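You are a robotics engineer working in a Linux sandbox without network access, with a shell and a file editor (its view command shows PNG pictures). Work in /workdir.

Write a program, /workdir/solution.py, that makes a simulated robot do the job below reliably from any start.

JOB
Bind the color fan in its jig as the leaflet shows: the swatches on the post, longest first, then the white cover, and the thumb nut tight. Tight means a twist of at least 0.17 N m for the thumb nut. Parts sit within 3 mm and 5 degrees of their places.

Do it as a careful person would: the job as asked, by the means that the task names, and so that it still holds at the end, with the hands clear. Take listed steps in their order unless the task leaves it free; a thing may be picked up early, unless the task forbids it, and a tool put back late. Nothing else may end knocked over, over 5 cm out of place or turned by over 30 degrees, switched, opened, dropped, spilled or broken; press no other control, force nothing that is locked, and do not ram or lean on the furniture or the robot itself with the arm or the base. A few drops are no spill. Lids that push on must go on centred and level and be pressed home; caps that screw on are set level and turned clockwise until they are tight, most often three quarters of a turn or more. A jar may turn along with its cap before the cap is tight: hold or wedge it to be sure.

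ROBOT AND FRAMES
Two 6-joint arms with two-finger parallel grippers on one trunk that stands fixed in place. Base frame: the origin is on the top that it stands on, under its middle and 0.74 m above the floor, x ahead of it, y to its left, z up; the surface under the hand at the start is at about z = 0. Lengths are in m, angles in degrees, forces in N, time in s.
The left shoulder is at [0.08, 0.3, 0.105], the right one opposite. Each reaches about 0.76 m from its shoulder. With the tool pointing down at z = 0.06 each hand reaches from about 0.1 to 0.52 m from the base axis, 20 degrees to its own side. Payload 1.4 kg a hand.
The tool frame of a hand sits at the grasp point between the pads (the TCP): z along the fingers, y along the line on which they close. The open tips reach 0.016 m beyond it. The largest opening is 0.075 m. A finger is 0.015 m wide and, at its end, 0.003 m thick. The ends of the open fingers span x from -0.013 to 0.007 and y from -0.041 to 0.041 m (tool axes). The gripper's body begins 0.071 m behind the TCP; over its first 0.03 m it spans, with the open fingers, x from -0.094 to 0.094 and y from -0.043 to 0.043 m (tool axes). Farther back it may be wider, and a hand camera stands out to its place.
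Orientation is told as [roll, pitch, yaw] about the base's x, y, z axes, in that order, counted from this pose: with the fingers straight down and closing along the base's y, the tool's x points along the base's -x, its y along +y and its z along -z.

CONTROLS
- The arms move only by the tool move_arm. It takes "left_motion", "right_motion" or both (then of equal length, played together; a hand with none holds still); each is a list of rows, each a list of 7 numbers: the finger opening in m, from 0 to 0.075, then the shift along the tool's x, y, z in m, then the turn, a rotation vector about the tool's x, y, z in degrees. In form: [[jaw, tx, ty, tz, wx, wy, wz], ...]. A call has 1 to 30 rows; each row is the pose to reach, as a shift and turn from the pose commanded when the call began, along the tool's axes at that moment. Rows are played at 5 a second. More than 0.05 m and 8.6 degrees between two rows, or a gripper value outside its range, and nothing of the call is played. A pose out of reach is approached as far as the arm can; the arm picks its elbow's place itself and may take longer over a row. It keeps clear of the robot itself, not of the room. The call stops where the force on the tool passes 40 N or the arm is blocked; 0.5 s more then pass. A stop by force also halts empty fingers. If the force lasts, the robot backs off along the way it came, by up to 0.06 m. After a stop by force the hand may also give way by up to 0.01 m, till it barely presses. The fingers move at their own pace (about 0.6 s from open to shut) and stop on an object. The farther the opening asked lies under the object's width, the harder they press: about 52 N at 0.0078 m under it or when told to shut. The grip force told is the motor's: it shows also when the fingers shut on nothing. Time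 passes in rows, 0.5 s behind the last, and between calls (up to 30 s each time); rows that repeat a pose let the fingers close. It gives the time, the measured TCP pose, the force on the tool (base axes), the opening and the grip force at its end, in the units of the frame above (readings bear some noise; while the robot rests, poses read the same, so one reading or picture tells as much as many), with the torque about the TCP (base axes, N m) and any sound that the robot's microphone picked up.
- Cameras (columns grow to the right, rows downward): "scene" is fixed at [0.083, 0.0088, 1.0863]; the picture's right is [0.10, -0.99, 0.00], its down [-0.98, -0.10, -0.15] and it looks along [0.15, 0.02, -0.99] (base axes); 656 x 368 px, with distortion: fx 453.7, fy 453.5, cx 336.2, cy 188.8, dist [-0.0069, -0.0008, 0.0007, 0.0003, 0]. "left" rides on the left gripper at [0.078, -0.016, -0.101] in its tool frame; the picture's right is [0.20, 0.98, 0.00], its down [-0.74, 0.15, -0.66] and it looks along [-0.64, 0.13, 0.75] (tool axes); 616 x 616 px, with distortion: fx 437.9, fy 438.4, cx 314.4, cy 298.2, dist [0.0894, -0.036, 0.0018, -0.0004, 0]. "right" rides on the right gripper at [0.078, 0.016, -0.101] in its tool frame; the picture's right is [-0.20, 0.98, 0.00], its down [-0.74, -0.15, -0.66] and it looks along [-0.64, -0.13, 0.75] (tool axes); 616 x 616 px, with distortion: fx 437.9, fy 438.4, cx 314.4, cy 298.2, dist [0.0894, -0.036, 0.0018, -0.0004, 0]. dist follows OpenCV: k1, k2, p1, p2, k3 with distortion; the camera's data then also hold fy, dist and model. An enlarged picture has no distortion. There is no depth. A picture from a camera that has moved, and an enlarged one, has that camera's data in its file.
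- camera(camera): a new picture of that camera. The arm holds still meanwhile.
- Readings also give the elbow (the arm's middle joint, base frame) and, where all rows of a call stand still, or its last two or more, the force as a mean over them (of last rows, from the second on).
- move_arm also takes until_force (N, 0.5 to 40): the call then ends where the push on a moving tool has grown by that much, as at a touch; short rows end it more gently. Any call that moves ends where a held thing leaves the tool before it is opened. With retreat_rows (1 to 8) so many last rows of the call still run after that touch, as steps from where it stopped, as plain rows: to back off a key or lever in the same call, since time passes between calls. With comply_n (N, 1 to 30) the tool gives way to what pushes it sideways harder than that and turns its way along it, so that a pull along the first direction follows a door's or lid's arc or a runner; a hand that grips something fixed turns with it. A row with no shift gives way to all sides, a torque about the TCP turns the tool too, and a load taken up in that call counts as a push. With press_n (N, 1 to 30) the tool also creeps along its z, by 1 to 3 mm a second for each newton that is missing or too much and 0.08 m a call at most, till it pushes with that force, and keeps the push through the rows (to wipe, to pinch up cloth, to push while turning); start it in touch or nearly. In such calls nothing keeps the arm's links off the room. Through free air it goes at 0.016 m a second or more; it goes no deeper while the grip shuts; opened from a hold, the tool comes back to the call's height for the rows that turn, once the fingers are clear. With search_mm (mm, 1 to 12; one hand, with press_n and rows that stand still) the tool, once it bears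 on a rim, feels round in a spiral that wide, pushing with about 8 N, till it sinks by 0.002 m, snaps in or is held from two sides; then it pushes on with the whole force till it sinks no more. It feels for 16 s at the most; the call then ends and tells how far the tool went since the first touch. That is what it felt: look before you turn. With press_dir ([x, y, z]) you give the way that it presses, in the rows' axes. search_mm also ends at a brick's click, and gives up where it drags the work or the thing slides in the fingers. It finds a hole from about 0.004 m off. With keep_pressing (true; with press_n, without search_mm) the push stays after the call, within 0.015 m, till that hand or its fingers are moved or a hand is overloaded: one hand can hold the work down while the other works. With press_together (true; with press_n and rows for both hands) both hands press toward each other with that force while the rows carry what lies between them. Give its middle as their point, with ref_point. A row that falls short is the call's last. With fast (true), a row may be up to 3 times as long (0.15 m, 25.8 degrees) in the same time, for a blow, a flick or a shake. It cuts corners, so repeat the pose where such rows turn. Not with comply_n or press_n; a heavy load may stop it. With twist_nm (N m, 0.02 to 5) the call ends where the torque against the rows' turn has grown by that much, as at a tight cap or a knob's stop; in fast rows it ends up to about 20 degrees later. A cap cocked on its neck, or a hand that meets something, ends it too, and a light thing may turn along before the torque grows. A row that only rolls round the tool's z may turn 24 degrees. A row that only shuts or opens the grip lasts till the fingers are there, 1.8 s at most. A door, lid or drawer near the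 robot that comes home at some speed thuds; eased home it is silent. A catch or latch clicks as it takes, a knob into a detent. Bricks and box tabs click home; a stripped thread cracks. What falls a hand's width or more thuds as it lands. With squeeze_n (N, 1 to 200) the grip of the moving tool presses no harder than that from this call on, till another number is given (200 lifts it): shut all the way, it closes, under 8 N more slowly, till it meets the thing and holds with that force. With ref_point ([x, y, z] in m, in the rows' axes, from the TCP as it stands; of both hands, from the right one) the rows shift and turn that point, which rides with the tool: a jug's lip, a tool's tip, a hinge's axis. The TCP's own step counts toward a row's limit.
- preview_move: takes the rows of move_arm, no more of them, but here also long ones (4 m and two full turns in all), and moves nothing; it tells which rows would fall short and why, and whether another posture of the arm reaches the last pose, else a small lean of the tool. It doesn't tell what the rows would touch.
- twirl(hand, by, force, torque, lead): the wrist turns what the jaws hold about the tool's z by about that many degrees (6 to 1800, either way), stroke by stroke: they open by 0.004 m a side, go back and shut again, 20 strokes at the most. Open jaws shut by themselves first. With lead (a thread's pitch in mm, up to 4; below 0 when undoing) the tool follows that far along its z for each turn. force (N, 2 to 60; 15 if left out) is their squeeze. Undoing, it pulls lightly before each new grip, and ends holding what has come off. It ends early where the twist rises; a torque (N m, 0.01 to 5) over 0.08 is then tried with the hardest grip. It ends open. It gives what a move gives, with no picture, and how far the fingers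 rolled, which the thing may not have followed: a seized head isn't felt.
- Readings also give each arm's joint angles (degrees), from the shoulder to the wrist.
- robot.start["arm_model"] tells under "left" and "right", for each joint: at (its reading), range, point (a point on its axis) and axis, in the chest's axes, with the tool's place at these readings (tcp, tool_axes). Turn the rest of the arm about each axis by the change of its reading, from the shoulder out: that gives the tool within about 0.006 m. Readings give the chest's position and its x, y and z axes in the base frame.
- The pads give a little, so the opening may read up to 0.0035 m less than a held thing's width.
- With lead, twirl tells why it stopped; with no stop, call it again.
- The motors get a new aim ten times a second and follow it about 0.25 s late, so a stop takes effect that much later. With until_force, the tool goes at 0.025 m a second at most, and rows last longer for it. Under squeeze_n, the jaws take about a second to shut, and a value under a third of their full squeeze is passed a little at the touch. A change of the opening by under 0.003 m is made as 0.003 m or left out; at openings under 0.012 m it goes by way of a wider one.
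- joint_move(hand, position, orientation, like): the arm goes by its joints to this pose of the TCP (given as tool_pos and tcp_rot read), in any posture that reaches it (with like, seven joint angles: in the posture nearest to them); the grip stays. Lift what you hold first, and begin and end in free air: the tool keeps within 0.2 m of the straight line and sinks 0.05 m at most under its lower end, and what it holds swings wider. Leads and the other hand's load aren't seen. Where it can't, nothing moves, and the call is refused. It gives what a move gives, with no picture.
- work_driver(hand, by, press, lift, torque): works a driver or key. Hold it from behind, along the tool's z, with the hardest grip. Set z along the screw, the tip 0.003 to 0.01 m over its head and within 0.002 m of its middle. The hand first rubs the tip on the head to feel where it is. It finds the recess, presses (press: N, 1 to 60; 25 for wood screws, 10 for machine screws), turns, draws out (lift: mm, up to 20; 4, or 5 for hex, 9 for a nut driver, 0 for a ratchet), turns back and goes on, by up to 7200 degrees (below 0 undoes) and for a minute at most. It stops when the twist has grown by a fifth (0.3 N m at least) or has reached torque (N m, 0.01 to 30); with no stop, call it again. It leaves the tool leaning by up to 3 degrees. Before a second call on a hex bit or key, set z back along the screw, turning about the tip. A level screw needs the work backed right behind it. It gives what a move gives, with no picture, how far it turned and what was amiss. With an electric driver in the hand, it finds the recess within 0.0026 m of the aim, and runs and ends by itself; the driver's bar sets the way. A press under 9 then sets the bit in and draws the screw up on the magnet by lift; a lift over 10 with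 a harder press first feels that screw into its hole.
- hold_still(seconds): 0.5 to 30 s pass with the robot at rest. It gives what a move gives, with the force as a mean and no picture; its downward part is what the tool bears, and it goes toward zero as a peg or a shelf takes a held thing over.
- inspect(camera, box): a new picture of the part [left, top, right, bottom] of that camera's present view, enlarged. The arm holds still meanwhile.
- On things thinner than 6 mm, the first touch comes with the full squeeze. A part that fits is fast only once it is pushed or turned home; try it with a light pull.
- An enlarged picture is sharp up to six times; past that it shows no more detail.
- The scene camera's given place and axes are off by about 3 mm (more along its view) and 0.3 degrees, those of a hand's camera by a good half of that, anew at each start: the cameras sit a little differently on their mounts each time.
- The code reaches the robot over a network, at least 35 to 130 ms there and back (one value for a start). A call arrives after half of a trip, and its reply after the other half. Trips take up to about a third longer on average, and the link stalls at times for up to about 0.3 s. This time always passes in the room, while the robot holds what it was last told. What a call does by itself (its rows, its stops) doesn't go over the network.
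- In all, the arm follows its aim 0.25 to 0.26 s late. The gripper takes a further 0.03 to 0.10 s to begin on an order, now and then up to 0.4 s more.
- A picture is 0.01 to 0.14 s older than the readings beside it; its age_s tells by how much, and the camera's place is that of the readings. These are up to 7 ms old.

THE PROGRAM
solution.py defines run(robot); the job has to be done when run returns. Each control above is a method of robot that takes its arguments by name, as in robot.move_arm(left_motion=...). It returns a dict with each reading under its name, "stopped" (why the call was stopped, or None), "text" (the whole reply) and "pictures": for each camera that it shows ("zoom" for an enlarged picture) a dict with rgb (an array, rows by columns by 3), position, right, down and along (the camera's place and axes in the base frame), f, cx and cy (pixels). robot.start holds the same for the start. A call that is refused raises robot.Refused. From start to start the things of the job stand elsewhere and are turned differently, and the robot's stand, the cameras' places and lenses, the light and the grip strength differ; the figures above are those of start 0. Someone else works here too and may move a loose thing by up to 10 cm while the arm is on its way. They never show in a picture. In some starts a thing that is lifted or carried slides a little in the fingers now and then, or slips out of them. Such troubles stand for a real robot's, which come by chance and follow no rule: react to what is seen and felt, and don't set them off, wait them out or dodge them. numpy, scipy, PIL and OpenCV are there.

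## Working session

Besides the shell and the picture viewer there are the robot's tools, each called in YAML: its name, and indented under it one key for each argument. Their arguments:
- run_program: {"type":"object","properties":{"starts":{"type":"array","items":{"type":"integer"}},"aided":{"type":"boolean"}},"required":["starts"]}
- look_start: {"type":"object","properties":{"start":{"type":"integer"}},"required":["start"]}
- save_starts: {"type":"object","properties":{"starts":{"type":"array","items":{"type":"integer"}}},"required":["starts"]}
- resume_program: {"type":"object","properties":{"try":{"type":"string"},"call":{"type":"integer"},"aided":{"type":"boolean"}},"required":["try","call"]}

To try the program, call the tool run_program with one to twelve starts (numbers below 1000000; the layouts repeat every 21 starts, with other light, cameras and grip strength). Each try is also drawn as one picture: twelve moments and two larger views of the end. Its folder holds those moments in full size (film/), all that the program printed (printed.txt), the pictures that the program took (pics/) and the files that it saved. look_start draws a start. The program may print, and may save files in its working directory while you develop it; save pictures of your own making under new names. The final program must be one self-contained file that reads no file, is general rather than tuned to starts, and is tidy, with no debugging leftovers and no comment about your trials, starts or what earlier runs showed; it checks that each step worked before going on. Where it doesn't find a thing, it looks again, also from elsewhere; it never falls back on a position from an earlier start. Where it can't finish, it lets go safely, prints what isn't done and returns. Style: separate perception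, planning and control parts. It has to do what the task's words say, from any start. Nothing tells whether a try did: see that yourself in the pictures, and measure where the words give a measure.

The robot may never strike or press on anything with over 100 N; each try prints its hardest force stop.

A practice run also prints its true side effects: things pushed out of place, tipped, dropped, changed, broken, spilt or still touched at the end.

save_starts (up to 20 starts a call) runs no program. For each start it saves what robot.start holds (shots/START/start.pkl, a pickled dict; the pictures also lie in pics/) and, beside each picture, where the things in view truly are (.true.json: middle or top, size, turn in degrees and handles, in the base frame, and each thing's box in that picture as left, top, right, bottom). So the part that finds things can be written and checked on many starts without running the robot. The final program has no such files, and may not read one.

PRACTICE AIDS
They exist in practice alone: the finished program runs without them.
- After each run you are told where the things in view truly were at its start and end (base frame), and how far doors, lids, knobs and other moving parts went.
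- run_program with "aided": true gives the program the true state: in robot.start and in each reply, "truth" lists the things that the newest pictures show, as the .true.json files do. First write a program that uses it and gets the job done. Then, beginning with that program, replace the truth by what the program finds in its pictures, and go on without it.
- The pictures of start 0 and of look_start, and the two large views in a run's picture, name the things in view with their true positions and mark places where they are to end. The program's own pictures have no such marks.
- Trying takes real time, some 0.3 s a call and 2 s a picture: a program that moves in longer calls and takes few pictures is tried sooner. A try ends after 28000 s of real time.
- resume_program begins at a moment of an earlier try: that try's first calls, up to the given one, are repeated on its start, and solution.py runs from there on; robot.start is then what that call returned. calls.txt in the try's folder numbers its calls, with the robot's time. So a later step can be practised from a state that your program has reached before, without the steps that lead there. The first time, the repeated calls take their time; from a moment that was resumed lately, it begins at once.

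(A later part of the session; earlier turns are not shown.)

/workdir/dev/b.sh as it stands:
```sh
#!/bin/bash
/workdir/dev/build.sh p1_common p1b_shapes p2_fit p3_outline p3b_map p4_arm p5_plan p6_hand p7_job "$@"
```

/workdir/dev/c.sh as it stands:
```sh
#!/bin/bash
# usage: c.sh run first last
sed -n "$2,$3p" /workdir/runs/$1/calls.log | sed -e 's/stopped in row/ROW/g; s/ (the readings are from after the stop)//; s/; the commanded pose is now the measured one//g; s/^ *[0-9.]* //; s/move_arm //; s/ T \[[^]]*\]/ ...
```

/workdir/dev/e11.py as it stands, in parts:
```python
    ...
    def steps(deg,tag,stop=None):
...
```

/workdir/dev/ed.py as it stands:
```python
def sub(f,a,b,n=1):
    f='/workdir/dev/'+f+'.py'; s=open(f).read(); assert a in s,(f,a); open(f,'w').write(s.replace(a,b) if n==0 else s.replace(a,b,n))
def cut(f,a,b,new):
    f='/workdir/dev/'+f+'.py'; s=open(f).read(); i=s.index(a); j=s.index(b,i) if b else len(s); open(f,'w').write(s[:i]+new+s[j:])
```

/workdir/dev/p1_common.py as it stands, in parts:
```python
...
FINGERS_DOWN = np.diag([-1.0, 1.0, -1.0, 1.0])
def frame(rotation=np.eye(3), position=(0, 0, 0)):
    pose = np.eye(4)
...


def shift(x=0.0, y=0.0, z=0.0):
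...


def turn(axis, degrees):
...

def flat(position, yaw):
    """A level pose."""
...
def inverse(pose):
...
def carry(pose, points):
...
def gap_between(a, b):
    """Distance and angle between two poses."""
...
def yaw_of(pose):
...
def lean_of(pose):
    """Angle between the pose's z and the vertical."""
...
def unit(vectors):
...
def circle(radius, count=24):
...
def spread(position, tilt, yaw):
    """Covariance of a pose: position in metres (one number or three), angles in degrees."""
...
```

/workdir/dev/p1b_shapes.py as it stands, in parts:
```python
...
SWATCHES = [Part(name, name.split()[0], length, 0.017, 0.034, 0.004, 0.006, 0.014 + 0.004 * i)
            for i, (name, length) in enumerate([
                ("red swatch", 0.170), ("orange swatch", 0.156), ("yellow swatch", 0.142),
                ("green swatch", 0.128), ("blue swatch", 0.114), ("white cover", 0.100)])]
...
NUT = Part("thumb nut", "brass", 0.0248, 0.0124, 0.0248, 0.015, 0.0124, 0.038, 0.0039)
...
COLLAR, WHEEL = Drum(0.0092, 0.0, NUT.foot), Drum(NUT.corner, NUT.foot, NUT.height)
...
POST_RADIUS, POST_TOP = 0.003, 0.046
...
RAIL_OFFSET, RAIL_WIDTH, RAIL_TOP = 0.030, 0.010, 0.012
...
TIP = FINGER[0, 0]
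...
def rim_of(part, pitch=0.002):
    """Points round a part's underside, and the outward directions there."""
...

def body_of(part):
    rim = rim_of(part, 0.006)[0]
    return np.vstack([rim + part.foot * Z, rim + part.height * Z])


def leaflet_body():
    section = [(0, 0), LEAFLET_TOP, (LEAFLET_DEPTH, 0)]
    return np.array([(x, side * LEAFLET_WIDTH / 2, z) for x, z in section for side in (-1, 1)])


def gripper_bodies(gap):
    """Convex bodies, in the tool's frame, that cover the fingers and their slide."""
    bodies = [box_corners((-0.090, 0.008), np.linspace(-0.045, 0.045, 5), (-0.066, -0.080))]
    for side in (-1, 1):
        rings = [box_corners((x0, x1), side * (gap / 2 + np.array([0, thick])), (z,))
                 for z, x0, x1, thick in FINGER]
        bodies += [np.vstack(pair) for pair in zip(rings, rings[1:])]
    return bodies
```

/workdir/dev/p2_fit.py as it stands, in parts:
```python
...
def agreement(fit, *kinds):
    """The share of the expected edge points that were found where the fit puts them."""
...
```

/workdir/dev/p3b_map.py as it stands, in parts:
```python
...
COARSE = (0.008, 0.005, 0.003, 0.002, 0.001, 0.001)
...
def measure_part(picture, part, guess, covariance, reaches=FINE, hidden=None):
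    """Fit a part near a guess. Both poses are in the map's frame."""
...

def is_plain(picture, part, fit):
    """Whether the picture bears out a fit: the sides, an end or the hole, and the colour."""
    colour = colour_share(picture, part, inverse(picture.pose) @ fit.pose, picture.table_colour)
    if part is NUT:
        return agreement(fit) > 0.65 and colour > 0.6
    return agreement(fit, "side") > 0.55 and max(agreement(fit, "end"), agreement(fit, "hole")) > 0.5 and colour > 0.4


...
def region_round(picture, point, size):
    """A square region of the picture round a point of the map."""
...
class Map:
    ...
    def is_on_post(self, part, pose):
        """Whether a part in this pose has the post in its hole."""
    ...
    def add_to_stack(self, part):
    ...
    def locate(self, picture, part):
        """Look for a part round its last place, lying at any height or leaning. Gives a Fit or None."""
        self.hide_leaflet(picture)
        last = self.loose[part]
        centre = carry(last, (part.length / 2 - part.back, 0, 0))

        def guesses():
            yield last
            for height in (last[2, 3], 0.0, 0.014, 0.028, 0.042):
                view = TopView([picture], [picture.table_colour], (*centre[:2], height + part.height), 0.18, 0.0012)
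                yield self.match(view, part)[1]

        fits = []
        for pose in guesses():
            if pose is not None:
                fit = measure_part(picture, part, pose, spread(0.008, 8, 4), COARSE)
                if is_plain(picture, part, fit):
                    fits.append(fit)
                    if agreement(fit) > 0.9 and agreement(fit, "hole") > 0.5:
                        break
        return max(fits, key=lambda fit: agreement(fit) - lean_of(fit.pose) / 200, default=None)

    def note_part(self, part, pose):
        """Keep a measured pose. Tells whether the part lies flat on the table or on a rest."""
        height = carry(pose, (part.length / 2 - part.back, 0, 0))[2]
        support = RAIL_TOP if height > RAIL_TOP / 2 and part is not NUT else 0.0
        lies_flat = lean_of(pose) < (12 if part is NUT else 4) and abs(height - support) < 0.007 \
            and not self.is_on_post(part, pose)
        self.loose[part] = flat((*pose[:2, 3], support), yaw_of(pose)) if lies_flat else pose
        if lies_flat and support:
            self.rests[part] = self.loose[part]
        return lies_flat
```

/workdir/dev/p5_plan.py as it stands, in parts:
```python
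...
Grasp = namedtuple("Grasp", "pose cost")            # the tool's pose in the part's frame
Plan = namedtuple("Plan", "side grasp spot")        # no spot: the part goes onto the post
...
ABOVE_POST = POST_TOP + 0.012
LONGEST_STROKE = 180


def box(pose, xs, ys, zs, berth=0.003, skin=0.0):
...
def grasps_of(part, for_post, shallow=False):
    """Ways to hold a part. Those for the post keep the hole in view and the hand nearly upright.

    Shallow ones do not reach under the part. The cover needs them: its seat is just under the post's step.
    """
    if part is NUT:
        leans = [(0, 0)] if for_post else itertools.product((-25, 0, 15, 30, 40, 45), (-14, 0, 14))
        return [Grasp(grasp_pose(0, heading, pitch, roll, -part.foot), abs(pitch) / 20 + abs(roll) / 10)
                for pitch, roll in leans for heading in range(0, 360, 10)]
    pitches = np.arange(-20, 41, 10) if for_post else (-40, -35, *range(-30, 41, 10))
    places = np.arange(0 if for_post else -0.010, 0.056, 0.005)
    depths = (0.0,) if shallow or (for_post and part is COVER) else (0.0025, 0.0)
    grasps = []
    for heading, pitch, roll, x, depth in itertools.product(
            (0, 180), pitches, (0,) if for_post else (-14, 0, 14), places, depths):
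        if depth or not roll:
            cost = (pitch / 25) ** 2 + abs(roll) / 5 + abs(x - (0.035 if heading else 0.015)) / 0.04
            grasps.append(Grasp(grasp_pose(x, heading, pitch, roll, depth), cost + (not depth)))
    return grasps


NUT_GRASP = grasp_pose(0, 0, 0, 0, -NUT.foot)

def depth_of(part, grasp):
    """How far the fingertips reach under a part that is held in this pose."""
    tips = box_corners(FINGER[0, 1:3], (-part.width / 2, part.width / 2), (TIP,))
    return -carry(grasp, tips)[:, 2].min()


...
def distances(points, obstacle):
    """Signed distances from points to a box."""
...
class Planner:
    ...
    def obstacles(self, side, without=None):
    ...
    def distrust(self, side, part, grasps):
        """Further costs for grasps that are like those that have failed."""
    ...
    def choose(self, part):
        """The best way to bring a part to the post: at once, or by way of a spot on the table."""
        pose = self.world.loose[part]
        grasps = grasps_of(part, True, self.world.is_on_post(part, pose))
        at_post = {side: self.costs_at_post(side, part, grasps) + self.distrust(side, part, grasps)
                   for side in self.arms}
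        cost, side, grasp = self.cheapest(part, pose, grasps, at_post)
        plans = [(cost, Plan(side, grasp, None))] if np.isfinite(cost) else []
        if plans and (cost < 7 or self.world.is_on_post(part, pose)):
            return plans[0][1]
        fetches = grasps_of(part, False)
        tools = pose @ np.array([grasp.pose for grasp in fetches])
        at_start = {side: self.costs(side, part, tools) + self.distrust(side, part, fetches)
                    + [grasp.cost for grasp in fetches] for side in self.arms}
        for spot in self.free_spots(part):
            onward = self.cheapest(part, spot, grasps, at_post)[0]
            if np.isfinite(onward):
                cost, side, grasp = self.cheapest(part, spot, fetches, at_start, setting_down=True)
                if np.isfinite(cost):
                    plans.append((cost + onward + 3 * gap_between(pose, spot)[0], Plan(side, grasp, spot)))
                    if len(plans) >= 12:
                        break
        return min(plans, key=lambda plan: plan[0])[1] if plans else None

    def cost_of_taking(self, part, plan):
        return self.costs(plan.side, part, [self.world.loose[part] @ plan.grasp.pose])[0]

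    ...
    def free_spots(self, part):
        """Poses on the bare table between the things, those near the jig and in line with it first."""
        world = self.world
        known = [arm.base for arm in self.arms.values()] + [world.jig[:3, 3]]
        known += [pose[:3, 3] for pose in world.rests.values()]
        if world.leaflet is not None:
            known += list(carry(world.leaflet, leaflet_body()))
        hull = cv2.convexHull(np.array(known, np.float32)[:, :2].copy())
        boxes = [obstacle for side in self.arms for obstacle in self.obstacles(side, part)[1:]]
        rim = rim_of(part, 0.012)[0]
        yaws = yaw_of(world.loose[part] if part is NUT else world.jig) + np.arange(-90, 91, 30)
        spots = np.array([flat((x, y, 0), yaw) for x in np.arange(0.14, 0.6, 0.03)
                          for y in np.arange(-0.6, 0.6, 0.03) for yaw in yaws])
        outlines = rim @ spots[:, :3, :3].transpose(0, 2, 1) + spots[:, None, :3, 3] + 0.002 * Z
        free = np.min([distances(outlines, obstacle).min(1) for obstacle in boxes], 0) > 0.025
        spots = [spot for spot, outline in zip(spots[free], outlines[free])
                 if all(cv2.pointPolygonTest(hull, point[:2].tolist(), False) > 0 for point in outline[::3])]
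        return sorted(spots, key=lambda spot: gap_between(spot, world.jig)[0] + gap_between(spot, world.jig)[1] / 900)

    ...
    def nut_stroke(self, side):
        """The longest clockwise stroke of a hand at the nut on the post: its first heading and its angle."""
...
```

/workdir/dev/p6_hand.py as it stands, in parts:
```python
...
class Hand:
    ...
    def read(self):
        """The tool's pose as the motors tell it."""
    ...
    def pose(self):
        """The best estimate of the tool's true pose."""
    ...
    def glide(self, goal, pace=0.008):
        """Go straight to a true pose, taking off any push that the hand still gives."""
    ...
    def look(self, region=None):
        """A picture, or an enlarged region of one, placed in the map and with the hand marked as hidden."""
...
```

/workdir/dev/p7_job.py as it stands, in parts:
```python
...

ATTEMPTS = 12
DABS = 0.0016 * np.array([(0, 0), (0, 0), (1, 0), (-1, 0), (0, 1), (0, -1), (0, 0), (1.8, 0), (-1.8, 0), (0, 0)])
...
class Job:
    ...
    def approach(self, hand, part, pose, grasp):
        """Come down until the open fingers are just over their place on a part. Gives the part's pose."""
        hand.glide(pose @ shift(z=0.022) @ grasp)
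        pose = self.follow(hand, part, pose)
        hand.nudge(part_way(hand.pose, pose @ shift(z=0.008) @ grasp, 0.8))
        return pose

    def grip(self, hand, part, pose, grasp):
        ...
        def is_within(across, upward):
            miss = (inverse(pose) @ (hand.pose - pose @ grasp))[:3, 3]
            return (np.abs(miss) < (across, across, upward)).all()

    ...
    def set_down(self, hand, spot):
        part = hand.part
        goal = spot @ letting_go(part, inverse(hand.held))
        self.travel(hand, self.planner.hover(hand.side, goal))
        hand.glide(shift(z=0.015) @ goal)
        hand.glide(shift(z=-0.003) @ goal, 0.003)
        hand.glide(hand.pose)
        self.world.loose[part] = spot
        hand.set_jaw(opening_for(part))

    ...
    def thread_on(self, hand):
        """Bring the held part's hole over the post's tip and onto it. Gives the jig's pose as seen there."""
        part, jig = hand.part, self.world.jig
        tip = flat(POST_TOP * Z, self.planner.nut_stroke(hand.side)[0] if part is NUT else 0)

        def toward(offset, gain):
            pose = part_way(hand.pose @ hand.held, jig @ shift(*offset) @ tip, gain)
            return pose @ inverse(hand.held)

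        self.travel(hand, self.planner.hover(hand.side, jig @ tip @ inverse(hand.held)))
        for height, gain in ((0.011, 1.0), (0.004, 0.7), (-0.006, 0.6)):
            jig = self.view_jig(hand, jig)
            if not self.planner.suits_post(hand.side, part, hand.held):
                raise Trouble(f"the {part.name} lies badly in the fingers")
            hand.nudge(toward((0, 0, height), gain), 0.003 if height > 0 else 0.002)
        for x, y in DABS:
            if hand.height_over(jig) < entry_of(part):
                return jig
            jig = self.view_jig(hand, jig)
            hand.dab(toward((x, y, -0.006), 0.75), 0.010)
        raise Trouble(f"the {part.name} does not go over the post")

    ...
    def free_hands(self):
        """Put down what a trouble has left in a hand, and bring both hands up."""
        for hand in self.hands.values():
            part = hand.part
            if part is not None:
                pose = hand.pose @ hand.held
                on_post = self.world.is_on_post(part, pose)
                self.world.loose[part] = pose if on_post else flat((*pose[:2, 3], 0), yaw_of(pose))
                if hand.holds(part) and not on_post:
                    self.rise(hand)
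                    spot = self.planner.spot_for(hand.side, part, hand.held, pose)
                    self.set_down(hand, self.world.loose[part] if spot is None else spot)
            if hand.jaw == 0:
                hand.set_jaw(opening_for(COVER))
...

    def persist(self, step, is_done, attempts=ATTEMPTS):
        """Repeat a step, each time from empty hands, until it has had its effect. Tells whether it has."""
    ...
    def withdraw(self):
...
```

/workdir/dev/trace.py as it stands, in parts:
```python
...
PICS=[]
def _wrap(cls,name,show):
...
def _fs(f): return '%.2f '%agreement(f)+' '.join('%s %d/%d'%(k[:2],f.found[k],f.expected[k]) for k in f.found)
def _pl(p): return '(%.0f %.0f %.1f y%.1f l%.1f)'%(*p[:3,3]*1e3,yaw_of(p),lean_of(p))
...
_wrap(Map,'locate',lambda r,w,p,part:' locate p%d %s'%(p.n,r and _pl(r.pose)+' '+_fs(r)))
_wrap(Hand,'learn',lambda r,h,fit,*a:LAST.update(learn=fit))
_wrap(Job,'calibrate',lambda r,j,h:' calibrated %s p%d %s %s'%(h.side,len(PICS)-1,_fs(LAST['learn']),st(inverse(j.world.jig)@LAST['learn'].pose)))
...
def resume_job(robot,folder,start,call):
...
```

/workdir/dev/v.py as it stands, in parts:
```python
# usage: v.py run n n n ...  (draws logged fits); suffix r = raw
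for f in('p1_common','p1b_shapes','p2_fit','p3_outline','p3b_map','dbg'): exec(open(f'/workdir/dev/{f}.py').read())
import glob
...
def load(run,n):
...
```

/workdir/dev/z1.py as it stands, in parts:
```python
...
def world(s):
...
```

```bash
cd /workdir/dev; cat > /tmp/e.py <<'EOF'
exec(open('/workdir/dev/ed.py').read())
# geometry
sub('p1b_shapes','''def body_of(part):
    rim = rim_of(part, 0.006)[0]
    return np.vstack([rim + part.foot * Z, rim + part.height * Z])
''','''def body_of(part):
    rim = rim_of(part, 0.006)[0]
    collar = [circle(COLLAR.radius, 12)] if part is NUT else []
    return np.vstack([rim + part.foot * Z, rim + part.height * Z, *collar])


def middle_of(part):
    """The middle of a swatch or of the nut's wheel, in the part's frame."""
    return np.array([part.length / 2 - part.back, 0, (part.foot + part.height) / 2])


def has_fallen(part, pose):
    """Whether this is the nut, lying on its side or upside down."""
    return part is NUT and lean_of(pose) > 30


def grounded(part, pose):
    """A pose, moved up or down until the part touches the table."""
    return shift(z=-carry(pose, body_of(part))[:, 2].min()) @ pose


def at_rest(part, pose):
    """How a part comes to lie on the table from this pose; the nut also rests on its rim or upside down."""
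    lean = lean_of(pose)
    settling = turn(unit(np.cross(Z, pose[:3, 2])), (90 * round(lean / 90) if part is NUT else 0) - lean)
    middle = shift(*carry(pose, middle_of(part)))
    return grounded(part, middle @ settling @ inverse(middle) @ pose)
''')
# perception
sub('p3b_map','''def is_plain(picture''','''def measure_nut(picture, guess):
    """Fit the nut near a guess, in whichever way it may lie there."""
    place, from_middle = shift(*carry(guess, middle_of(NUT))), shift(*-middle_of(NUT))
    turns = [(0, 0), (0, 180), *itertools.product(range(0, 360, 30), (50, 90))]
    poses = [guess] + [place @ turn(Z, yaw) @ turn(Y, lean) @ from_middle for yaw, lean in turns]
    fits = [measure_part(picture, NUT, pose, spread(0.008, 8, 4), COARSE) for pose in poses]
    return max(fits, key=lambda fit: sum(fit.found.values()) - 0.6 * sum(fit.expected.values()))


def is_plain(picture''')
sub('p3b_map','''        centre = carry(last, (part.length / 2 - part.back, 0, 0))
''','''        centre = carry(last, middle_of(part))
''')
sub('p3b_map','''            if pose is not None:
                fit = measure_part(picture, part, pose, spread(0.008, 8, 4), COARSE)
                if is_plain(picture, part, fit):
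                    fits.append(fit)
                    if agreement(fit) > 0.9 and agreement(fit, "hole") > 0.5:
                        break
        return max(fits, key=lambda fit: agreement(fit) - lean_of(fit.pose) / 200, default=None)
''','''            if pose is not None:
                fit = measure_nut(picture, pose) if part is NUT \\
                    else measure_part(picture, part, pose, spread(0.008, 8, 4), COARSE)
                if is_plain(picture, part, fit):
                    fits.append(fit)
                    if agreement(fit) > 0.9 and agreement(fit, "hole") > 0.5:
                        break
        return max(fits, key=lambda fit: agreement(fit) - gap_between(fit.pose, at_rest(part, fit.pose))[1] / 200,
                   default=None)
''')
cut('p3b_map','''        height = carry(pose, (part.length / 2 - part.back, 0, 0))[2]''','''        if lies_flat and support''','''        rest = at_rest(part, pose)
        height = ((pose - rest) @ shift(*middle_of(part)))[2, 3]
        support = RAIL_TOP if height > RAIL_TOP / 2 and part is not NUT else 0.0
        lies_flat = gap_between(pose, rest)[1] < (12 if part is NUT else 4) and abs(height - support) < 0.007 \\
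            and not self.is_on_post(part, pose)
        self.loose[part] = shift(z=support) @ rest if lies_flat else pose
''')
# planning
sub('p5_plan','''LONGEST_STROKE = 180
''','''LONGEST_STROKE = 180
TURNING_PITCHES = (-35, -20, 0, 20, 40)             # the hand's leans for turning a fallen nut
''')
sub('p5_plan','''def depth_of(part, grasp):''','''def across_wheel(place, pitch):
    """The tool, pitched, with its fingertips just beyond a level pose at the middle of the nut's wheel."""
    return place @ turn(Y, -pitch) @ FINGERS_DOWN @ shift(z=0.0015 - TIP)


def depth_of(part, grasp):''')
sub('p5_plan','''        pose = self.world.loose[part]
        grasps = grasps_of(part, True,''','''        pose = self.world.loose[part]
        if has_fallen(part, pose):
            return self.righting()
        grasps = grasps_of(part, True,''')
sub('p5_plan','''    def cost_of_taking(''','''    def righting(self):
        """The best way to bring the fallen nut nearer to upright.

        The hand takes it leaning one way and sets it down leaning the other way, which makes a quarter
        turn. Where the hand cannot lean enough, the nut only goes to a place where it can.
        """
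        nut = self.world.loose[NUT]
        yaws = np.degrees(np.arctan2(nut[1, 2], nut[0, 2])) + np.arange(0, 360, 15 if lean_of(nut) > 170 else 180)
        tools = np.array([across_wheel(flat(carry(nut, middle_of(NUT)), yaw), pitch)
                          for yaw in yaws for pitch in TURNING_PITCHES])
        grasps = [Grasp(inverse(nut) @ tool, 0) for tool in tools]
        plans = []
        for side in self.arms:
            place, cost = self.turning_place(side)
            costs = cost + self.costs(side, NUT, tools) + 2 * self.distrust(side, NUT, grasps)
            for i, pitch in itertools.product(np.flatnonzero(np.isfinite(costs)), TURNING_PITCHES):
                spot = grounded(NUT, across_wheel(place, pitch) @ inverse(grasps[i].pose))
                final = round(lean_of(at_rest(NUT, spot)))
                if -6 < lean_of(spot) - final < (16 if final else 31):
                    plans.append((costs[i] + (final + lean_of(spot)) / 20, Plan(side, grasps[i], spot)))
        return min(plans, key=lambda plan: plan[0])[1] if plans else None

    def turning_place(self, side):
        """The best free place for the nut's wheel at which a hand can lean fully both ways, and its cost."""
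        places = [shift(z=middle_of(NUT)[2]) @ spot for spot in self.free_spots(NUT)]
        if not places:
            return None, np.inf
        costs = [5 * gap_between(place, self.world.jig)[0] for place in places]
        for pitch in (min(TURNING_PITCHES), max(TURNING_PITCHES)):
            costs = costs + self.costs(side, NUT, np.array([across_wheel(place, pitch) for place in places]))
        return places[costs.argmin()], costs.min()

    def cost_of_taking(''')
sub('p5_plan','''        yaws = yaw_of(world.loose[part] if part is NUT else world.jig) + np.arange(-90, 91, 30)
''','''        yaws = yaw_of(world.jig) + (np.arange(0, 360, 30) if part is NUT else np.arange(-90, 91, 30))
''')
# control
sub('p7_job','ATTEMPTS = 12','ATTEMPTS = 18')
sub('p7_job','''        if part is NUT:
            fit = fit._replace(pose=fit.pose @ turn(Z, yaw_of(inverse(fit.pose) @ expected)))
        if self.world.note_part(part, fit.pose):
''','''        if part is NUT:  # which side is up shows best in an enlargement
            closer = hand.look(region_round(picture, carry(fit.pose, middle_of(NUT)), 150))
            fit = measure_nut(closer, fit.pose)
            fit = fit._replace(pose=fit.pose @ turn(Z, yaw_of(inverse(fit.pose) @ expected)))
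        if self.world.note_part(part, fit.pose) and not has_fallen(part, fit.pose):
''')
sub('p7_job','''        hand.glide(pose @ shift(z=0.022) @ grasp)
''','''        hand.glide(shift(z=0.022) @ pose @ grasp)
''')
sub('p7_job','pose @ shift(z=0.008) @ grasp','shift(z=0.008) @ pose @ grasp')
sub('p7_job','''            miss = (inverse(pose) @ (hand.pose - pose @ grasp))[:3, 3]
''','''            miss = (hand.pose - pose @ grasp)[:3, 3]
''')
sub('p7_job','''        if part is NUT:
            held = held @ turn(Z, -yaw_of(NUT_GRASP @ held))
''','')
sub('p7_job','''        tip = flat(POST_TOP * Z, self.planner.nut_stroke(hand.side)[0] if part is NUT else 0)
''','''        tip = shift(z=POST_TOP)
        if part is NUT:  # the hand comes down turned for the first stroke
            tip = tip @ turn(Z, self.planner.nut_stroke(hand.side)[0] + yaw_of(NUT_GRASP @ hand.held))
''')
sub('p7_job','''        self.world.loose[part] = spot
''','''        self.world.loose[part] = at_rest(part, spot)
''')
sub('p7_job','''pose if on_post else flat((*pose[:2, 3], 0), yaw_of(pose))''','''pose if on_post else at_rest(part, pose)''')
sub('p7_job','''self.set_down(hand, self.world.loose[part] if spot is None else spot)''','''self.set_down(hand, grounded(part, pose) if spot is None else spot)''')
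EOF
python /tmp/e.py; cat z4.py | head -30; cat build.sh; grep -n "def spot_for" -A6 p5_plan.py
```

```text
exec(open('/workdir/dev/z1.py').read().split("if __name__=='__main__':")[0])
def restore(run,start,call):
    W,P=world(start); s=pickle.load(open(f'/workdir/runs/{run}/states.pkl','rb'))[call]; N={p.name:p for p in PARTS}; w=s['world']
    W.jig,W.leaflet=w['jig'],w['leaflet']; W.loose={N[k]:v for k,v in w['loose'].items()}; W.rests={N[k]:v for k,v in w['rests'].items()}; W.stack=[N[k] for k in w['stack']]
    for k,d in s['hands'].items(): P.arms[k].errors=d['errors']
    return W,P,s
def explain(P,side,start,goal,spheres,without=None):
    boxes=P.obstacles(side,without); c=P.clearances(side,[start,goal],spheres,boxes); needed=np.minimum(c.min(0)-0.002,0.02)
    def raised(a,d): return a-np.radians([0,d,0,0,0,0])
    def folded(a,d): return raised(np.r_[a[0],FOLDED[1:5],a[5]],d)
    for via,d in ((raised,0),(raised,5),(raised,12),(folded,0),(raised,25),(folded,20)):
        route=[via(start,d),via(goal,d),goal]
        for k,(a,b) in enumerate(zip([start,*route],route)):
            g=P.clearances(side,np.linspace(a,b,40),spheres,boxes)
            for i in np.where((g<=needed).any(0))[0]: print(via.__name__,d,'leg',k,'box',i,'min %.1f at %d needed %.1f ends'%(g[:,i].min()*1e3,g[:,i].argmin(),needed[i]*1e3),(c[:,i]*1e3).round(1))
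#!/bin/bash
# usage: build.sh part1 part2 ...   (names in dev/ without .py)
cd /workdir; : > solution.py
for f in "$@"; do cat dev/$f.py >> solution.py; done
python -m py_compile solution.py && echo built $(wc -l < solution.py)
286:    def spot_for(self, side, part, held, near):
287-        """The free spot nearest to a pose on which a hand can set down what it holds; None if there is none."""
288-        spots = sorted(self.free_spots(part), key=lambda spot: gap_between(spot, near)[0])
289-        costs = self.costs(side, part, np.array(spots) @ letting_go(part, inverse(held))) if spots else []
290-        return next((spot for spot, cost in zip(spots, costs) if cost < 2), None)
291-
292-    def jig_view(self, side, height):
```

```bash
cd /workdir/dev; cat z1.py | head -30; cat > n3.py <<'EOF'
exec(open('/workdir/dev/z1.py').read().split("if __name__=='__main__':")[0])
import time
from multiprocessing import Pool
def one(start):
    W,P=world(start); rng=np.random.default_rng(start); home=W.loose[NUT]; out=[]
    for s in SWATCHES: W.add_to_stack(s)
    for k in range(5):
        while True:
            base=home[:3,3] if k<3 else W.jig[:3,3]
            xy=base[:2]+rng.normal(0,0.03 if k<3 else 0.06,2); lean=(180,90,90,180,90)[k]
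            pose=grounded(NUT,flat((*xy,0),rng.uniform(0,360))@turn(Y,lean))
            if min(distances(carry(pose,body_of(NUT)),b).min() for b in P.obstacles('left',NUT)[1:])>0.001: break
        W.loose[NUT]=pose; steps=[]; t=time.time()
        for i in range(6):
            p=P.choose(NUT)
            if p is None: steps.append('NONE'); break
            if p.spot is None: steps.append('post '+p.side[0]); break
            pit=lambda T:-np.degrees(np.arcsin(T[2,0]))
            steps.append('%s %.0f>%.0f l%.0f'%(p.side[0],pit(W.loose[NUT]@p.grasp.pose),pit(p.spot@p.grasp.pose),lean_of(p.spot)))
            W.loose[NUT]=at_rest(NUT,p.spot)
        out.append('%d l%d (%.0f %.0f) %s %.0fs'%(start,lean,*xy*1e3,' | '.join(steps),time.time()-t))
    return out
with Pool(2) as Q:
    for r in Q.imap(one,[int(a) for a in sys.argv[1:]]): print('\n'.join(r),flush=True)
EOF
time python n3.py 17 0 5 10
```

```text
exec(open('/workdir/dev/y6.py').read().split('if __name')[0])
for f in('p3b_map','p4_arm','p5_plan'): exec(open(f'/workdir/dev/{f}.py').read())
import time
def desc(g):
    R=g.pose; tip=carry(R,TIP*Z); head=np.degrees(np.arctan2(-R[1,1]*0+R[0,1],R[1,1])); 
    return 'x%3.0f h%4.0f p%3.0f r%3.0f d%.1f'%(tip[0]*1e3,head,-np.degrees(np.arcsin(R[2,0])),np.degrees(np.arcsin(R[2,1])),depth_of(SWATCHES[0],R)*1e3)
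def world(s):
    T=truth(s); W=Map(); W.jig=T['jig']; W.leaflet=T['leaflet']@turn(Z,90)@shift(-0.096) if 'leaflet' in T else None
    for p in PARTS:
        if p.name in T:
            W.loose[p]=T[p.name]
            if p is not NUT: W.rests[p]=T[p.name]
    S=pickle.load(open(f'/workdir/shots/{s}/start.pkl','rb')); A={h:Arm(S['arm_model'][h],np.array(S['chest position'])) for h in('left','right')}
    return W,Planner(W,A)
if __name__=='__main__':
  for s in map(int,sys.argv[1:]):
    W,P=world(s); o='%2d'%s; t0=time.time()
    for p in PARTS:
        if p not in W.loose: o+=' | ?'; W.stack.append(p); continue
        o+=' |'
        for k in range(2):
            pl=P.choose(p)
            if pl is None: o+=' NONE'; break
            o+=' '+pl.side[0]+' '+desc(pl.grasp); el=np.degrees(P.arms[pl.side].solve([W.loose[p]@pl.grasp.pose])[0][0,2]); o+=' E%.0f'%el if el<50 or el>132 else ''
            if pl.spot is None: break
            o+=' -> (%.2f %.2f %d)'%(*pl.spot[:2,3],yaw_of(pl.spot)); W.loose[p]=pl.spot
        del W.loose[p]; W.stack.append(p)
    print(o.replace(' r  0','').replace(' r -0','').replace(' d2.5','').replace('  ',' '),'%.0fs'%(time.time()-t0),flush=True)
17 l180 (426 -236) r 40>-35 l105 | r 40>-35 l15 | post r 5s
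17 l90 (355 -303) r 40>-35 l15 | post r 2s
17 l90 (382 -270) r -35>40 l15 | post r 3s
17 l180 (384 39) l 40>-35 l105 | l 40>-35 l15 | post r 5s
17 l90 (181 97) r -35>40 l15 | post r 2s
0 l180 (460 -61) l 40>-35 l105 | r 40>-35 l15 | post r 5s
0 l90 (459 -73) r -20>-20 l90 | r 40>-35 l15 | post r 5s
0 l90 (495 -29) r 20>20 l90 | r 40>-35 l15 | post r 5s
0 l180 (242 -62) l 40>-35 l105 | r 40>-35 l15 | post r 5s
0 l90 (178 -38) r 40>-35 l15 | post r 2s
5 l180 (685 -250) r 40>-35 l105 | r -35>40 l15 | post r 5s
5 l90 (722 -176) NONE 2s
5 l90 (692 -234) NONE 2s
5 l180 (447 -95) r 40>-35 l105 | r -35>40 l15 | post r 5s
5 l90 (291 -15) r -20>40 l30 | post r 2s
10 l180 (124 12) l 40>-35 l105 | l 40>-35 l15 | post r 5s
10 l90 (165 27) l 40>-35 l15 | post r 3s
10 l90 (182 60) l -20>-20 l90 | l 40>-35 l15 | post r 5s
10 l180 (250 -57) l 40>-35 l105 | l 40>-35 l15 | post r 5s
10 l90 (251 -121) l 20>20 l90 | l -35>40 l15 | post r 5s
real	0m44.432s
user	1m15.740s
sys	0m2.242s
```

```bash
cd /workdir/dev; cat > /tmp/e.py <<'EOF'
exec(open('/workdir/dev/ed.py').read())
cut('p5_plan','''        yaws = np.degrees(np.arctan2(nut[1, 2], nut[0, 2]))''','''        plans = []
        for side in self.arms:
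            place, cost''','''        along_axis = flat(carry(nut, middle_of(NUT)), np.degrees(np.arctan2(nut[1, 2], nut[0, 2])))
        poses = [turn(Z, spin) @ inverse(nut) @ across_wheel(along_axis @ turn(Z, yaw), pitch)
                 for spin in range(0, 360, 15) for yaw in (0, 180) for pitch in TURNING_PITCHES]
        tools, grasps = nut @ np.array(poses), [Grasp(pose, 0) for pose in poses]
''')
sub('p5_plan','''costs = cost + self.costs(side, NUT, tools) + 2 * self.distrust(side, NUT, grasps)''','''costs = cost + self.costs(side, NUT, tools) + 2 * self.distrust(side, NUT, grasps) \\
                + 5 * np.abs(tools[:, 2, 1])''')
sub('trace','''_wrap(Hand,'learn',''','''_wrap(None,'measure_nut',lambda r,p,g:'  nut p%d %s %s'%(p.n,_pl(r.pose),_fs(r)) if hasattr(p,'n') and PICS[p.n]['region'] else None)
_wrap(Hand,'learn',''')
EOF
python /tmp/e.py; python n3.py 5 | cut -c1-110; python - <<'EOF'
import pickle
s=pickle.load(open('/workdir/runs/026_start17/states.pkl','rb')); print(sorted(s))
print({k:(d['jaw'],d['part']) for k,d in s[231]['hands'].items()}, s[231]['world']['loose'])
EOF
sed -n '226,236p' /workdir/runs/026_start17/calls.txt | cut -c1-150
```

```text
5 l180 (685 -250) r 40>-35 l105 | r -35>40 l15 | post r 5s
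5 l90 (722 -176) NONE 2s
5 l90 (692 -234) NONE 2s
5 l180 (447 -95) r 40>-35 l105 | r -35>40 l15 | post r 5s
5 l90 (291 -15) r -20>40 l30 | post r 2s
[12, 42, 81, 112, 145, 181, 217, 231, 261, 308, 324, 336, 341, 352, 365, 375, 379, 402, 416, 429, 438, 452]
{'left': (0.046, None), 'right': (0.05, None)} {'thumb nut': array([[ 0.9999932 ,  0.00368836,  0.        ,  0.39179946],
       [-0.00368836,  0.9999932 ,  0.        , -0.24603773],
       [ 0.        ,  0.        ,  1.        ,  0.        ],
       [ 0.        ,  0.        ,  0.        ,  1.        ]])}
226 352.7 s camera
227 354.2 s move_arm
228 355.8 s move_arm
229 357.6 s move_arm
230 357.7 s camera
231 359.5 s move_arm
232 360.8 s move_arm
233 365.3 s move_arm
234 365.4 s camera
235 366.8 s move_arm
236 366.9 s camera
```

```bash
cd /workdir/dev; ./c.sh 026_start17 228 233 | cut -c1-170; ls /workdir/shots | tr '\n' ' '; cat > e13.py <<'EOF'

def _run(robot):
    j,s=resume_job(robot.r,'026_start17',17,231)
    print(j.persist(functools.partial(j.try_part,NUT),lambda:NUT in j.world.stack,8)); j.withdraw()
EOF
./b.sh dbg trace e13
```

```text
228 355.8 r 5x jaw 0 [0.1, 0.9, -16.2] [-0.3, -0.4, 0.3]  -> [392.5, -244.4, 29.9] [1.5, 2.3, -0.5] F [-3.6, -0.9, -1.7] q [7.6, 28.6, 91.0, 62.5, 88.2, 8.0] 23.2 55.1  
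229 357.6 r 6x jaw 0 [1.8, 1.3, -57.9] [-0.0, -0.0, 0.1]  -> [393.3, -244.8, 88.0] [1.6, 2.3, -0.6] F [0.0, -0.2, -2.0] q [7.4, 26.5, 80.6, 74.9, 88.1, 8.0] 13.8 0.1  
230 camera {'camera': 'right'}
231 359.5 r 3x jaw 50 [0.0, 0.0, 0.0] [0.0, 0.0, 0.0]  -> [392.4, -244.4, 90.6] [1.7, 2.1, -0.8] F [-0.7, 0.3, -0.5] q [7.4, 26.1, 80.6, 75.1, 88.0, 8.2] 50.2 0.0  
232 360.8 r 3x jaw 41 [0.0, 0.0, 0.0] [0.0, 0.0, 0.0]  -> [393.0, -244.3, 90.5] [1.9, 2.0, -0.8] F [1.5, -0.1, 0.5] q [7.4, 26.1, 80.7, 74.9, 87.8, 8.2] 41.0 0.1  
233 365.3 r 19x jaw 41 [0.2, -0.8, 5.3] [0.9, 0.4, -120.2]  -> [393.2, -245.3, 85.4] [0.5, -1.6, 119.2] F [5.0, 1.1, 1.1] q [15.9, 13.0, 98.8, 69.1, 88.6, -103.3] 41.0 0.
0 1 10 11 12 13 14 15 16 17 18 19 2 3 4 5 6 7 8 9 built 2181
```

resume_program:
  try: "026_start17"
  call: 231

```text
start 17: the program ran to its end; ended at 683 s after 199 calls; force stops 0; side effects: none; picture: runs/027_start17/film.png
truly, at the start (base frame, m): red swatch middle [0.323, -0.363, 0.014], turned -84.0 degrees; orange swatch middle [0.465, 0.118, 0.014], turned -123.0 degrees; yellow swatch middle [0.35, 0.191, 0.014], turned -123.0 degrees; green swatch middle [0.39, -0.355, 0.014], turned -84.0 degrees; blue swatch middle [0.407, 0.154, 0.014], turned -123.0 degrees; fan front cover middle [0.255, -0.37, 0.014], turned -84.0 degrees; thumb nut middle [0.393, -0.246, 0.008], turned -73.0 degrees; drying rest middle [0.323, -0.363, 0.006], turned -84.0 degrees; drying rest middle [0.407, 0.154, 0.006], turned -123.0 degrees; fan leaflet middle [0.571, -0.214, 0.133], turned -82.0 degrees; fan back cover middle [0.318, -0.1, 0.028], turned -90.0 degrees
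truly, at the end (base frame, m): red swatch middle [0.318, -0.094, 0.018], turned -91.0 degrees; orange swatch middle [0.318, -0.087, 0.021], turned -91.0 degrees; yellow swatch middle [0.318, -0.08, 0.025], turned -91.0 degrees; green swatch middle [0.318, -0.073, 0.029], turned -90.0 degrees; blue swatch middle [0.318, -0.066, 0.033], turned -90.0 degrees; fan front cover middle [0.318, -0.059, 0.037], turned -90.0 degrees; thumb nut middle [0.318, -0.026, 0.046], turned 103.0 degrees; drying rest middle [0.323, -0.363, 0.006], turned -84.0 degrees
 SEATED True thumb nut [  0.16   0.10  -0.88 |  0.14 -1.16  0.09] p63 0.91 br 18/18 ho 17/24 si 61/63 t=673
True
real time 1710
```

```bash
cd /workdir; cut -c1-190 runs/027_start17/log.txt | grep -v "gripped z" | head -90
```

```text
#0 PLAN thumb nut right x0 h0 p-0 r0 d-3.9 
 locate p0 (398 -215 -4.2 y-0.2 l1.9) 0.76 br 14/15 ho 2/24 si 62/63
  nut p1 (399 -215 14.1 y174.1 l179.1) 0.86 br 36/56 ho 24/24 si 63/63
Trouble: the thumb nut has to be taken in another way.
#4 PLAN thumb nut right x0 h-119 p-40 r-0 d-7.1 (225 -82 15.8 y38.2 l105.0)
 locate p2 (399 -214 14.8 y-0.6 l178.8) 0.93 br 36/44 ho 23/24 si 66/66
  nut p3 (398 -215 15.5 y-0.2 l179.0) 0.99 br 42/44 ho 24/24 si 66/66
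 follow (398 -213 14.6 y-0.2 l179.3) tips [  0.5   1.3 -14.2] p4 0.96 br 36/39 ho 22/24 si 69/69
 follow (399 -214 14.9 y-0.3 l179.4) tips [ 0.2 -1.1  3.5] p5 0.94 br 35/39 ho 22/24 si 69/71
 follow (398 -214 14.8 y-0.4 l179.5) tips [ 1.1 -1.4  9.7] p6 0.93 br 36/39 ho 23/24 si 65/71
 held [ -5.13  -0.00   6.85 depth -6.7 p8 1.00 br 29/29 ho 24/24 si 41/41
Trouble: stopped in row 6 (right hand): the held thing left the tool; the commanded pose is now the measured one.
#23 PLAN thumb nut right x1 h-119 p-50 r-0 d-4.3 (229 -88 2.4 y1.8 l15.0)
 locate p9 (206 -61 2.2 y0.3 l0.7) 0.93 br 18/22 ho 24/24 si 63/67
  nut p10 (205 -61 2.4 y0.3 l0.9) 0.99 br 22/22 ho 24/24 si 66/67
Trouble: the thumb nut has to be taken in another way.
#27 PLAN thumb nut right x0 h80 p-0 r0 d-3.9 
 locate p11 (205 -63 1.2 y-0.5 l1.0) 0.99 br 16/16 ho 24/24 si 62/63
  nut p12 (205 -63 1.7 y-1.7 l0.6) 1.00 br 16/16 ho 24/24 si 63/63
 follow (206 -64 0.6 y29.4 l0.7) tips [-0.7  1.1 27.1] p13 0.98 br 18/18 ho 24/24 si 61/63
 follow (206 -63 0.9 y29.5 l0.8) tips [-1.5  0.2 10.5] p14 0.96 br 19/19 ho 24/24 si 59/63
 follow (206 -63 0.4 y29.6 l0.9) tips [ 0.9 -0.1  5.7] p15 0.97 br 19/19 ho 24/24 si 60/63
 follow (205 -63 0.6 y29.7 l1.0) tips [ 0.9 -0.2  3.9] p16 0.96 br 19/19 ho 24/24 si 59/63
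 held [ -0.03   0.07  18.52 depth -2.4 p18 1.00 br 14/14 ho 24/24 si 29/29
 #45 post [ -0.14   0.27  71.09 |  0.59  0.23 -55.67] lag [0. 0. 0.] held [-0.   0.1 18.5] jig [-0.4 -0.9  1.3] | p19 1.00 br 13/13 ho 24/24 si 29/29 | p19 1.00 en 38/38 pi 16/16 si 60/60
 #47 post [ -2.07  -0.95  57.66 |  0.02 -0.04 -54.17] lag [-0.   1.3  0.5] held [-0.   0.1 18.5] jig [ 0.4 -0.1  1.1] | p20 1.00 br 13/13 ho 24/24 si 29/29 | p20 1.00 en 37/37 pi 16/16 si 59
 #49 post [ -1.94  -0.94  51.61 | -0.01  0.09 -54.41] lag [-0.5  2.6  2.1] held [-0.   0.1 18.5] jig [0.4 0.1 1. ] | p21 1.00 br 13/13 ho 24/24 si 29/29 | p21 1.00 en 37/37 pi 16/16 si 60/60
 #50 nudged [ -0.00  -0.25  44.05 |  0.02  0.20 -54.92] lag [-0.4  1.8  6.1]
TIGHTEN at 50 [ -0.00  -0.25  44.05 |  0.02  0.20 -54.92] lag [-0.4  1.8  6.1]
 held [  0.74   0.01  18.47 depth -2.3 p23 0.95 br 13/13 ho 21/24 si 29/29
 #53 post [  0.44   0.26  44.48 |  1.18 -1.01 -54.89] lag [-0.5  1.8  2.4] held [ 0.7  0.  18.5] jig [0.4 0.1 1. ] | p23 0.95 br 13/13 ho 21/24 si 29/29 | p22 1.00 en 38/38 pi 16/16 si 60/60
 #58 screw 180 met False free [0.08]
 follow (318 -27 44.1 y134.8 l0.7) tips [-2.8 -0.1  1.9] p24 0.98 br 19/19 ho 24/24 si 61/63
 follow (317 -26 44.6 y134.7 l1.0) tips [-1.   0.5  2. ] p25 0.95 br 19/19 ho 22/24 si 60/63
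 follow (317 -26 44.2 y134.7 l1.2) tips [ 0.5 -0.7  6.3] p26 0.92 br 19/19 ho 19/24 si 60/63
 follow (317 -26 43.9 y134.7 l1.0) tips [ 0.6 -0.4  4.6] p27 0.90 br 19/19 ho 15/24 si 61/63
 #67 post [  0.37   0.35  42.09 |  1.86 -0.27 -135.33] lag [0.6 1.3 1.1] held [ 0.6  0.  20.6] jig [-0.6 -1.   1.4] | p28 0.82 br 12/12 ho 12/24 si 31/31 | p28 1.00 en 40/40 pi 16/16 si 60/6
 #72 screw 180 met False free [0.1]
 follow (317 -26 43.7 y135.0 l0.6) tips [-0.5 -0.1  3.7] p29 0.97 br 19/19 ho 24/24 si 60/63
 #75 post [  0.13   0.02  42.38 |  1.43 -0.25 -134.86] lag [1.2 0.6 0.5] held [-0.5  0.  19.7] jig [-0.3 -0.9  1.3] | p30 1.00 br 12/12 ho 24/24 si 29/29 | p30 1.00 en 39/39 pi 16/16 si 60/6
 #80 screw 180 met False free [0.08]
 follow (317 -26 42.9 y135.2 l0.7) tips [-0.6 -0.7  5.5] p31 0.98 br 19/19 ho 24/24 si 61/63
 follow (317 -26 43.6 y135.1 l1.0) tips [-0.4  1.1  0.8] p32 0.97 br 19/19 ho 24/24 si 60/63
 follow (316 -26 43.5 y135.0 l1.0) tips [0.9 0.6 2.9] p33 0.98 br 19/19 ho 24/24 si 61/63
 #87 post [  0.58  -0.45  42.75 |  1.81 -0.29 -134.77] lag [ 0.1  0.1 -1.4] held [ 0.9  0.  18.9] jig [-0.1 -0.8  1.3] | p34 1.00 br 13/13 ho 24/24 si 31/31 | p34 1.00 en 39/39 pi 16/16 si 6
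 #92 screw 180 met False free [0.06]
 follow (317 -27 42.4 y134.9 l0.7) tips [ 0.8 -0.3  6.3] p35 0.97 br 18/18 ho 24/24 si 60/63
 follow (316 -26 42.5 y135.0 l0.9) tips [ 0.9 -0.2  4.4] p36 0.96 br 18/18 ho 24/24 si 59/63
 #97 post [  0.74  -0.12  41.46 |  1.64 -0.51 -135.21] lag [0.5 0.9 1. ] held [ 0.9  0.  20.4] jig [-0.3 -0.5  1.1] | p37 0.99 br 13/13 ho 23/24 si 30/30 | p37 1.00 en 41/41 pi 16/16 si 60/6
 #102 screw 180 met False free [0.08]
 follow (317 -27 41.9 y135.0 l0.7) tips [ 0.6 -0.5  5.1] p38 0.98 br 19/19 ho 24/24 si 61/63
 #105 post [  0.74   0.31  40.94 |  1.52 -0.11 -134.77] lag [0.8 0.8 1. ] held [ 0.6  0.  21.1] jig [-0.5 -0.8  1. ] | p39 0.93 br 13/13 ho 20/24 si 30/31 | p39 1.00 en 42/42 pi 16/16 si 59/
 #110 screw 180 met False free [0.1]
 follow (317 -27 41.4 y135.0 l0.6) tips [0.4 0.2 5.5] p40 0.96 br 18/18 ho 24/24 si 59/63
 follow (317 -27 41.7 y134.9 l0.8) tips [ 0.5 -0.1  4.3] p41 0.96 br 18/18 ho 24/24 si 59/63
 #115 post [  1.06   0.14  40.32 |  1.78 -0.70 -134.85] lag [0.5 0.1 1.4] held [ 0.5  0.  20.3] jig [-0.1 -0.6  1.2] | p42 1.00 br 13/13 ho 24/24 si 31/31 | p42 1.00 en 42/42 pi 16/16 si 60/
 #120 screw 180 met False free [0.08]
 follow (317 -27 40.9 y135.0 l0.6) tips [ 0.  -0.8  5.4] p43 0.98 br 19/19 ho 24/24 si 61/63
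 #123 post [  0.64   0.66  39.08 |  1.43 -0.08 -135.10] lag [1.2 0.4 1.4] held [ 0.   0.  21.4] jig [-0.3 -0.8  1.4] | p44 1.00 br 12/12 ho 24/24 si 31/31 | p44 0.99 en 44/44 pi 16/16 po 0/1
 #128 screw 180 met False free [0.09]
 follow (317 -26 40.4 y135.0 l0.5) tips [0.3 0.5 3.6] p45 0.94 br 19/19 ho 22/24 si 59/63
 #131 post [  1.24  -0.24  39.37 |  1.37 -0.13 -134.87] lag [ 0.2  0.2 -0.3] held [ 0.3  0.  19.6] jig [-0.3 -0.7  1.2] | p46 0.99 br 12/12 ho 24/24 si 30/31 | p46 1.00 en 43/43 pi 16/16 si 
 #136 screw 180 met False free [0.08]
 follow (318 -28 39.9 y135.1 l0.6) tips [ 0.2 -1.   5.1] p47 0.98 br 19/19 ho 24/24 si 61/63
 #139 post [  1.02   0.68  38.95 |  1.56 -0.23 -134.54] lag [0.9 0.5 0.7] held [ 0.2  0.  21.1] jig [-0.6 -1.   1.1] | p48 1.00 br 13/13 ho 24/24 si 30/30 | p48 0.99 en 45/45 pi 16/16 po 0/1
 #144 screw 180 met False free [0.07]
 follow (317 -27 39.4 y135.1 l0.7) tips [-0.  -0.8  7.4] p49 0.96 br 19/19 ho 23/24 si 60/63
 follow (317 -27 39.6 y135.1 l0.8) tips [-0.  -0.1  3.2] p50 0.93 br 19/19 ho 21/24 si 59/63
 #149 post [  0.90   0.22  38.39 |  1.56 -0.16 -135.02] lag [1.3 0.5 1.8] held [-0.   0.  19.2] jig [-0.3 -0.7  1.2] | p51 1.00 br 12/12 ho 24/24 si 29/29 | p51 1.00 en 44/44 pi 16/16 si 59/
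 #154 screw 180 met False free [0.1]
 follow (317 -27 39.6 y135.0 l0.6) tips [-0.1  0.3  1.3] p52 0.98 br 19/19 ho 24/24 si 61/63
 follow (317 -27 39.5 y135.1 l1.0) tips [-0.1  1.2  1.3] p53 0.96 br 19/19 ho 23/24 si 60/63
 follow (316 -27 39.1 y135.1 l1.2) tips [ 0.1 -0.6  5.8] p54 0.91 br 19/19 ho 17/24 si 60/63
 follow (317 -27 39.1 y135.0 l1.1) tips [ 0.3 -1.1  5. ] p55 0.98 br 19/19 ho 24/24 si 61/63
 #163 post [  1.02   0.86  38.31 |  2.36 -0.42 -135.23] lag [1.1 0.5 0.2] held [ 0.3  0.  21. ] jig [-0.6 -0.9  1.3] | p56 0.91 br 12/12 ho 18/24 si 30/30 | p56 1.00 en 46/46 pi 16/16 si 60/
 #167 screw 180 met True free [0.1]
 follow (316 -28 38.5 y135.1 l0.6) tips [ 0.1 -2.6  8.4] p57 0.92 br 19/19 ho 18/24 si 60/63
 follow (317 -28 38.7 y135.3 l1.0) tips [-0.1 -0.7  1.5] p58 0.90 br 19/19 ho 16/24 si 60/63
 follow (317 -29 38.7 y135.3 l1.0) tips [0.3 0.8 2. ] p59 0.92 br 19/19 ho 18/24 si 60/63
 follow (317 -28 39.0 y135.4 l1.0) tips [ 0.6 -1.   4.9] p60 0.96 br 19/19 ho 22/24 si 61/63
 #176 post [  1.92   0.27  37.59 |  1.96 -0.45 -134.77] lag [ 1.6  1.2 -3.2] held [ 0.6  0.  20.9] jig [-0.4 -0.9  1.4] | p61 0.82 br 13/13 ho 12/24 si 31/31 | p61 1.00 en 49/49 pi 16/16 si 
 #177 dabbed [  0.58   0.29  37.06 |  1.79 -0.38 -134.77] lag [1.8 1.  1. ]
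 #178 wriggled [  0.79   0.50  37.32 |  2.05  0.00 -134.58] lag [1.9 0.8 1.8]
 #180 post [  0.66  -0.45  37.81 |  1.94 -0.20 -134.57] lag [ 1.2  0.2 -3.7] held [ 0.6  0.  20.9] jig [ 0.4 -0.7  1.6] | p62 0.88 br 13/13 ho 16/24 si 31/31 | p62 1.00 en 45/45 pi 16/16 si 
 #194 STRAIN 0.31 free [0.08, 0.1, 0.08, 0.06, 0.08, 0.1, 0.08, 0.09, 0.08, 0.07, 0.1]
 SEATED True thumb nut [  0.16   0.10  -0.88 |  0.14 -1.16  0.09] p63 0.91 br 18/18 ho 17/24 si 61/63 t=673
True
real time 1710
```

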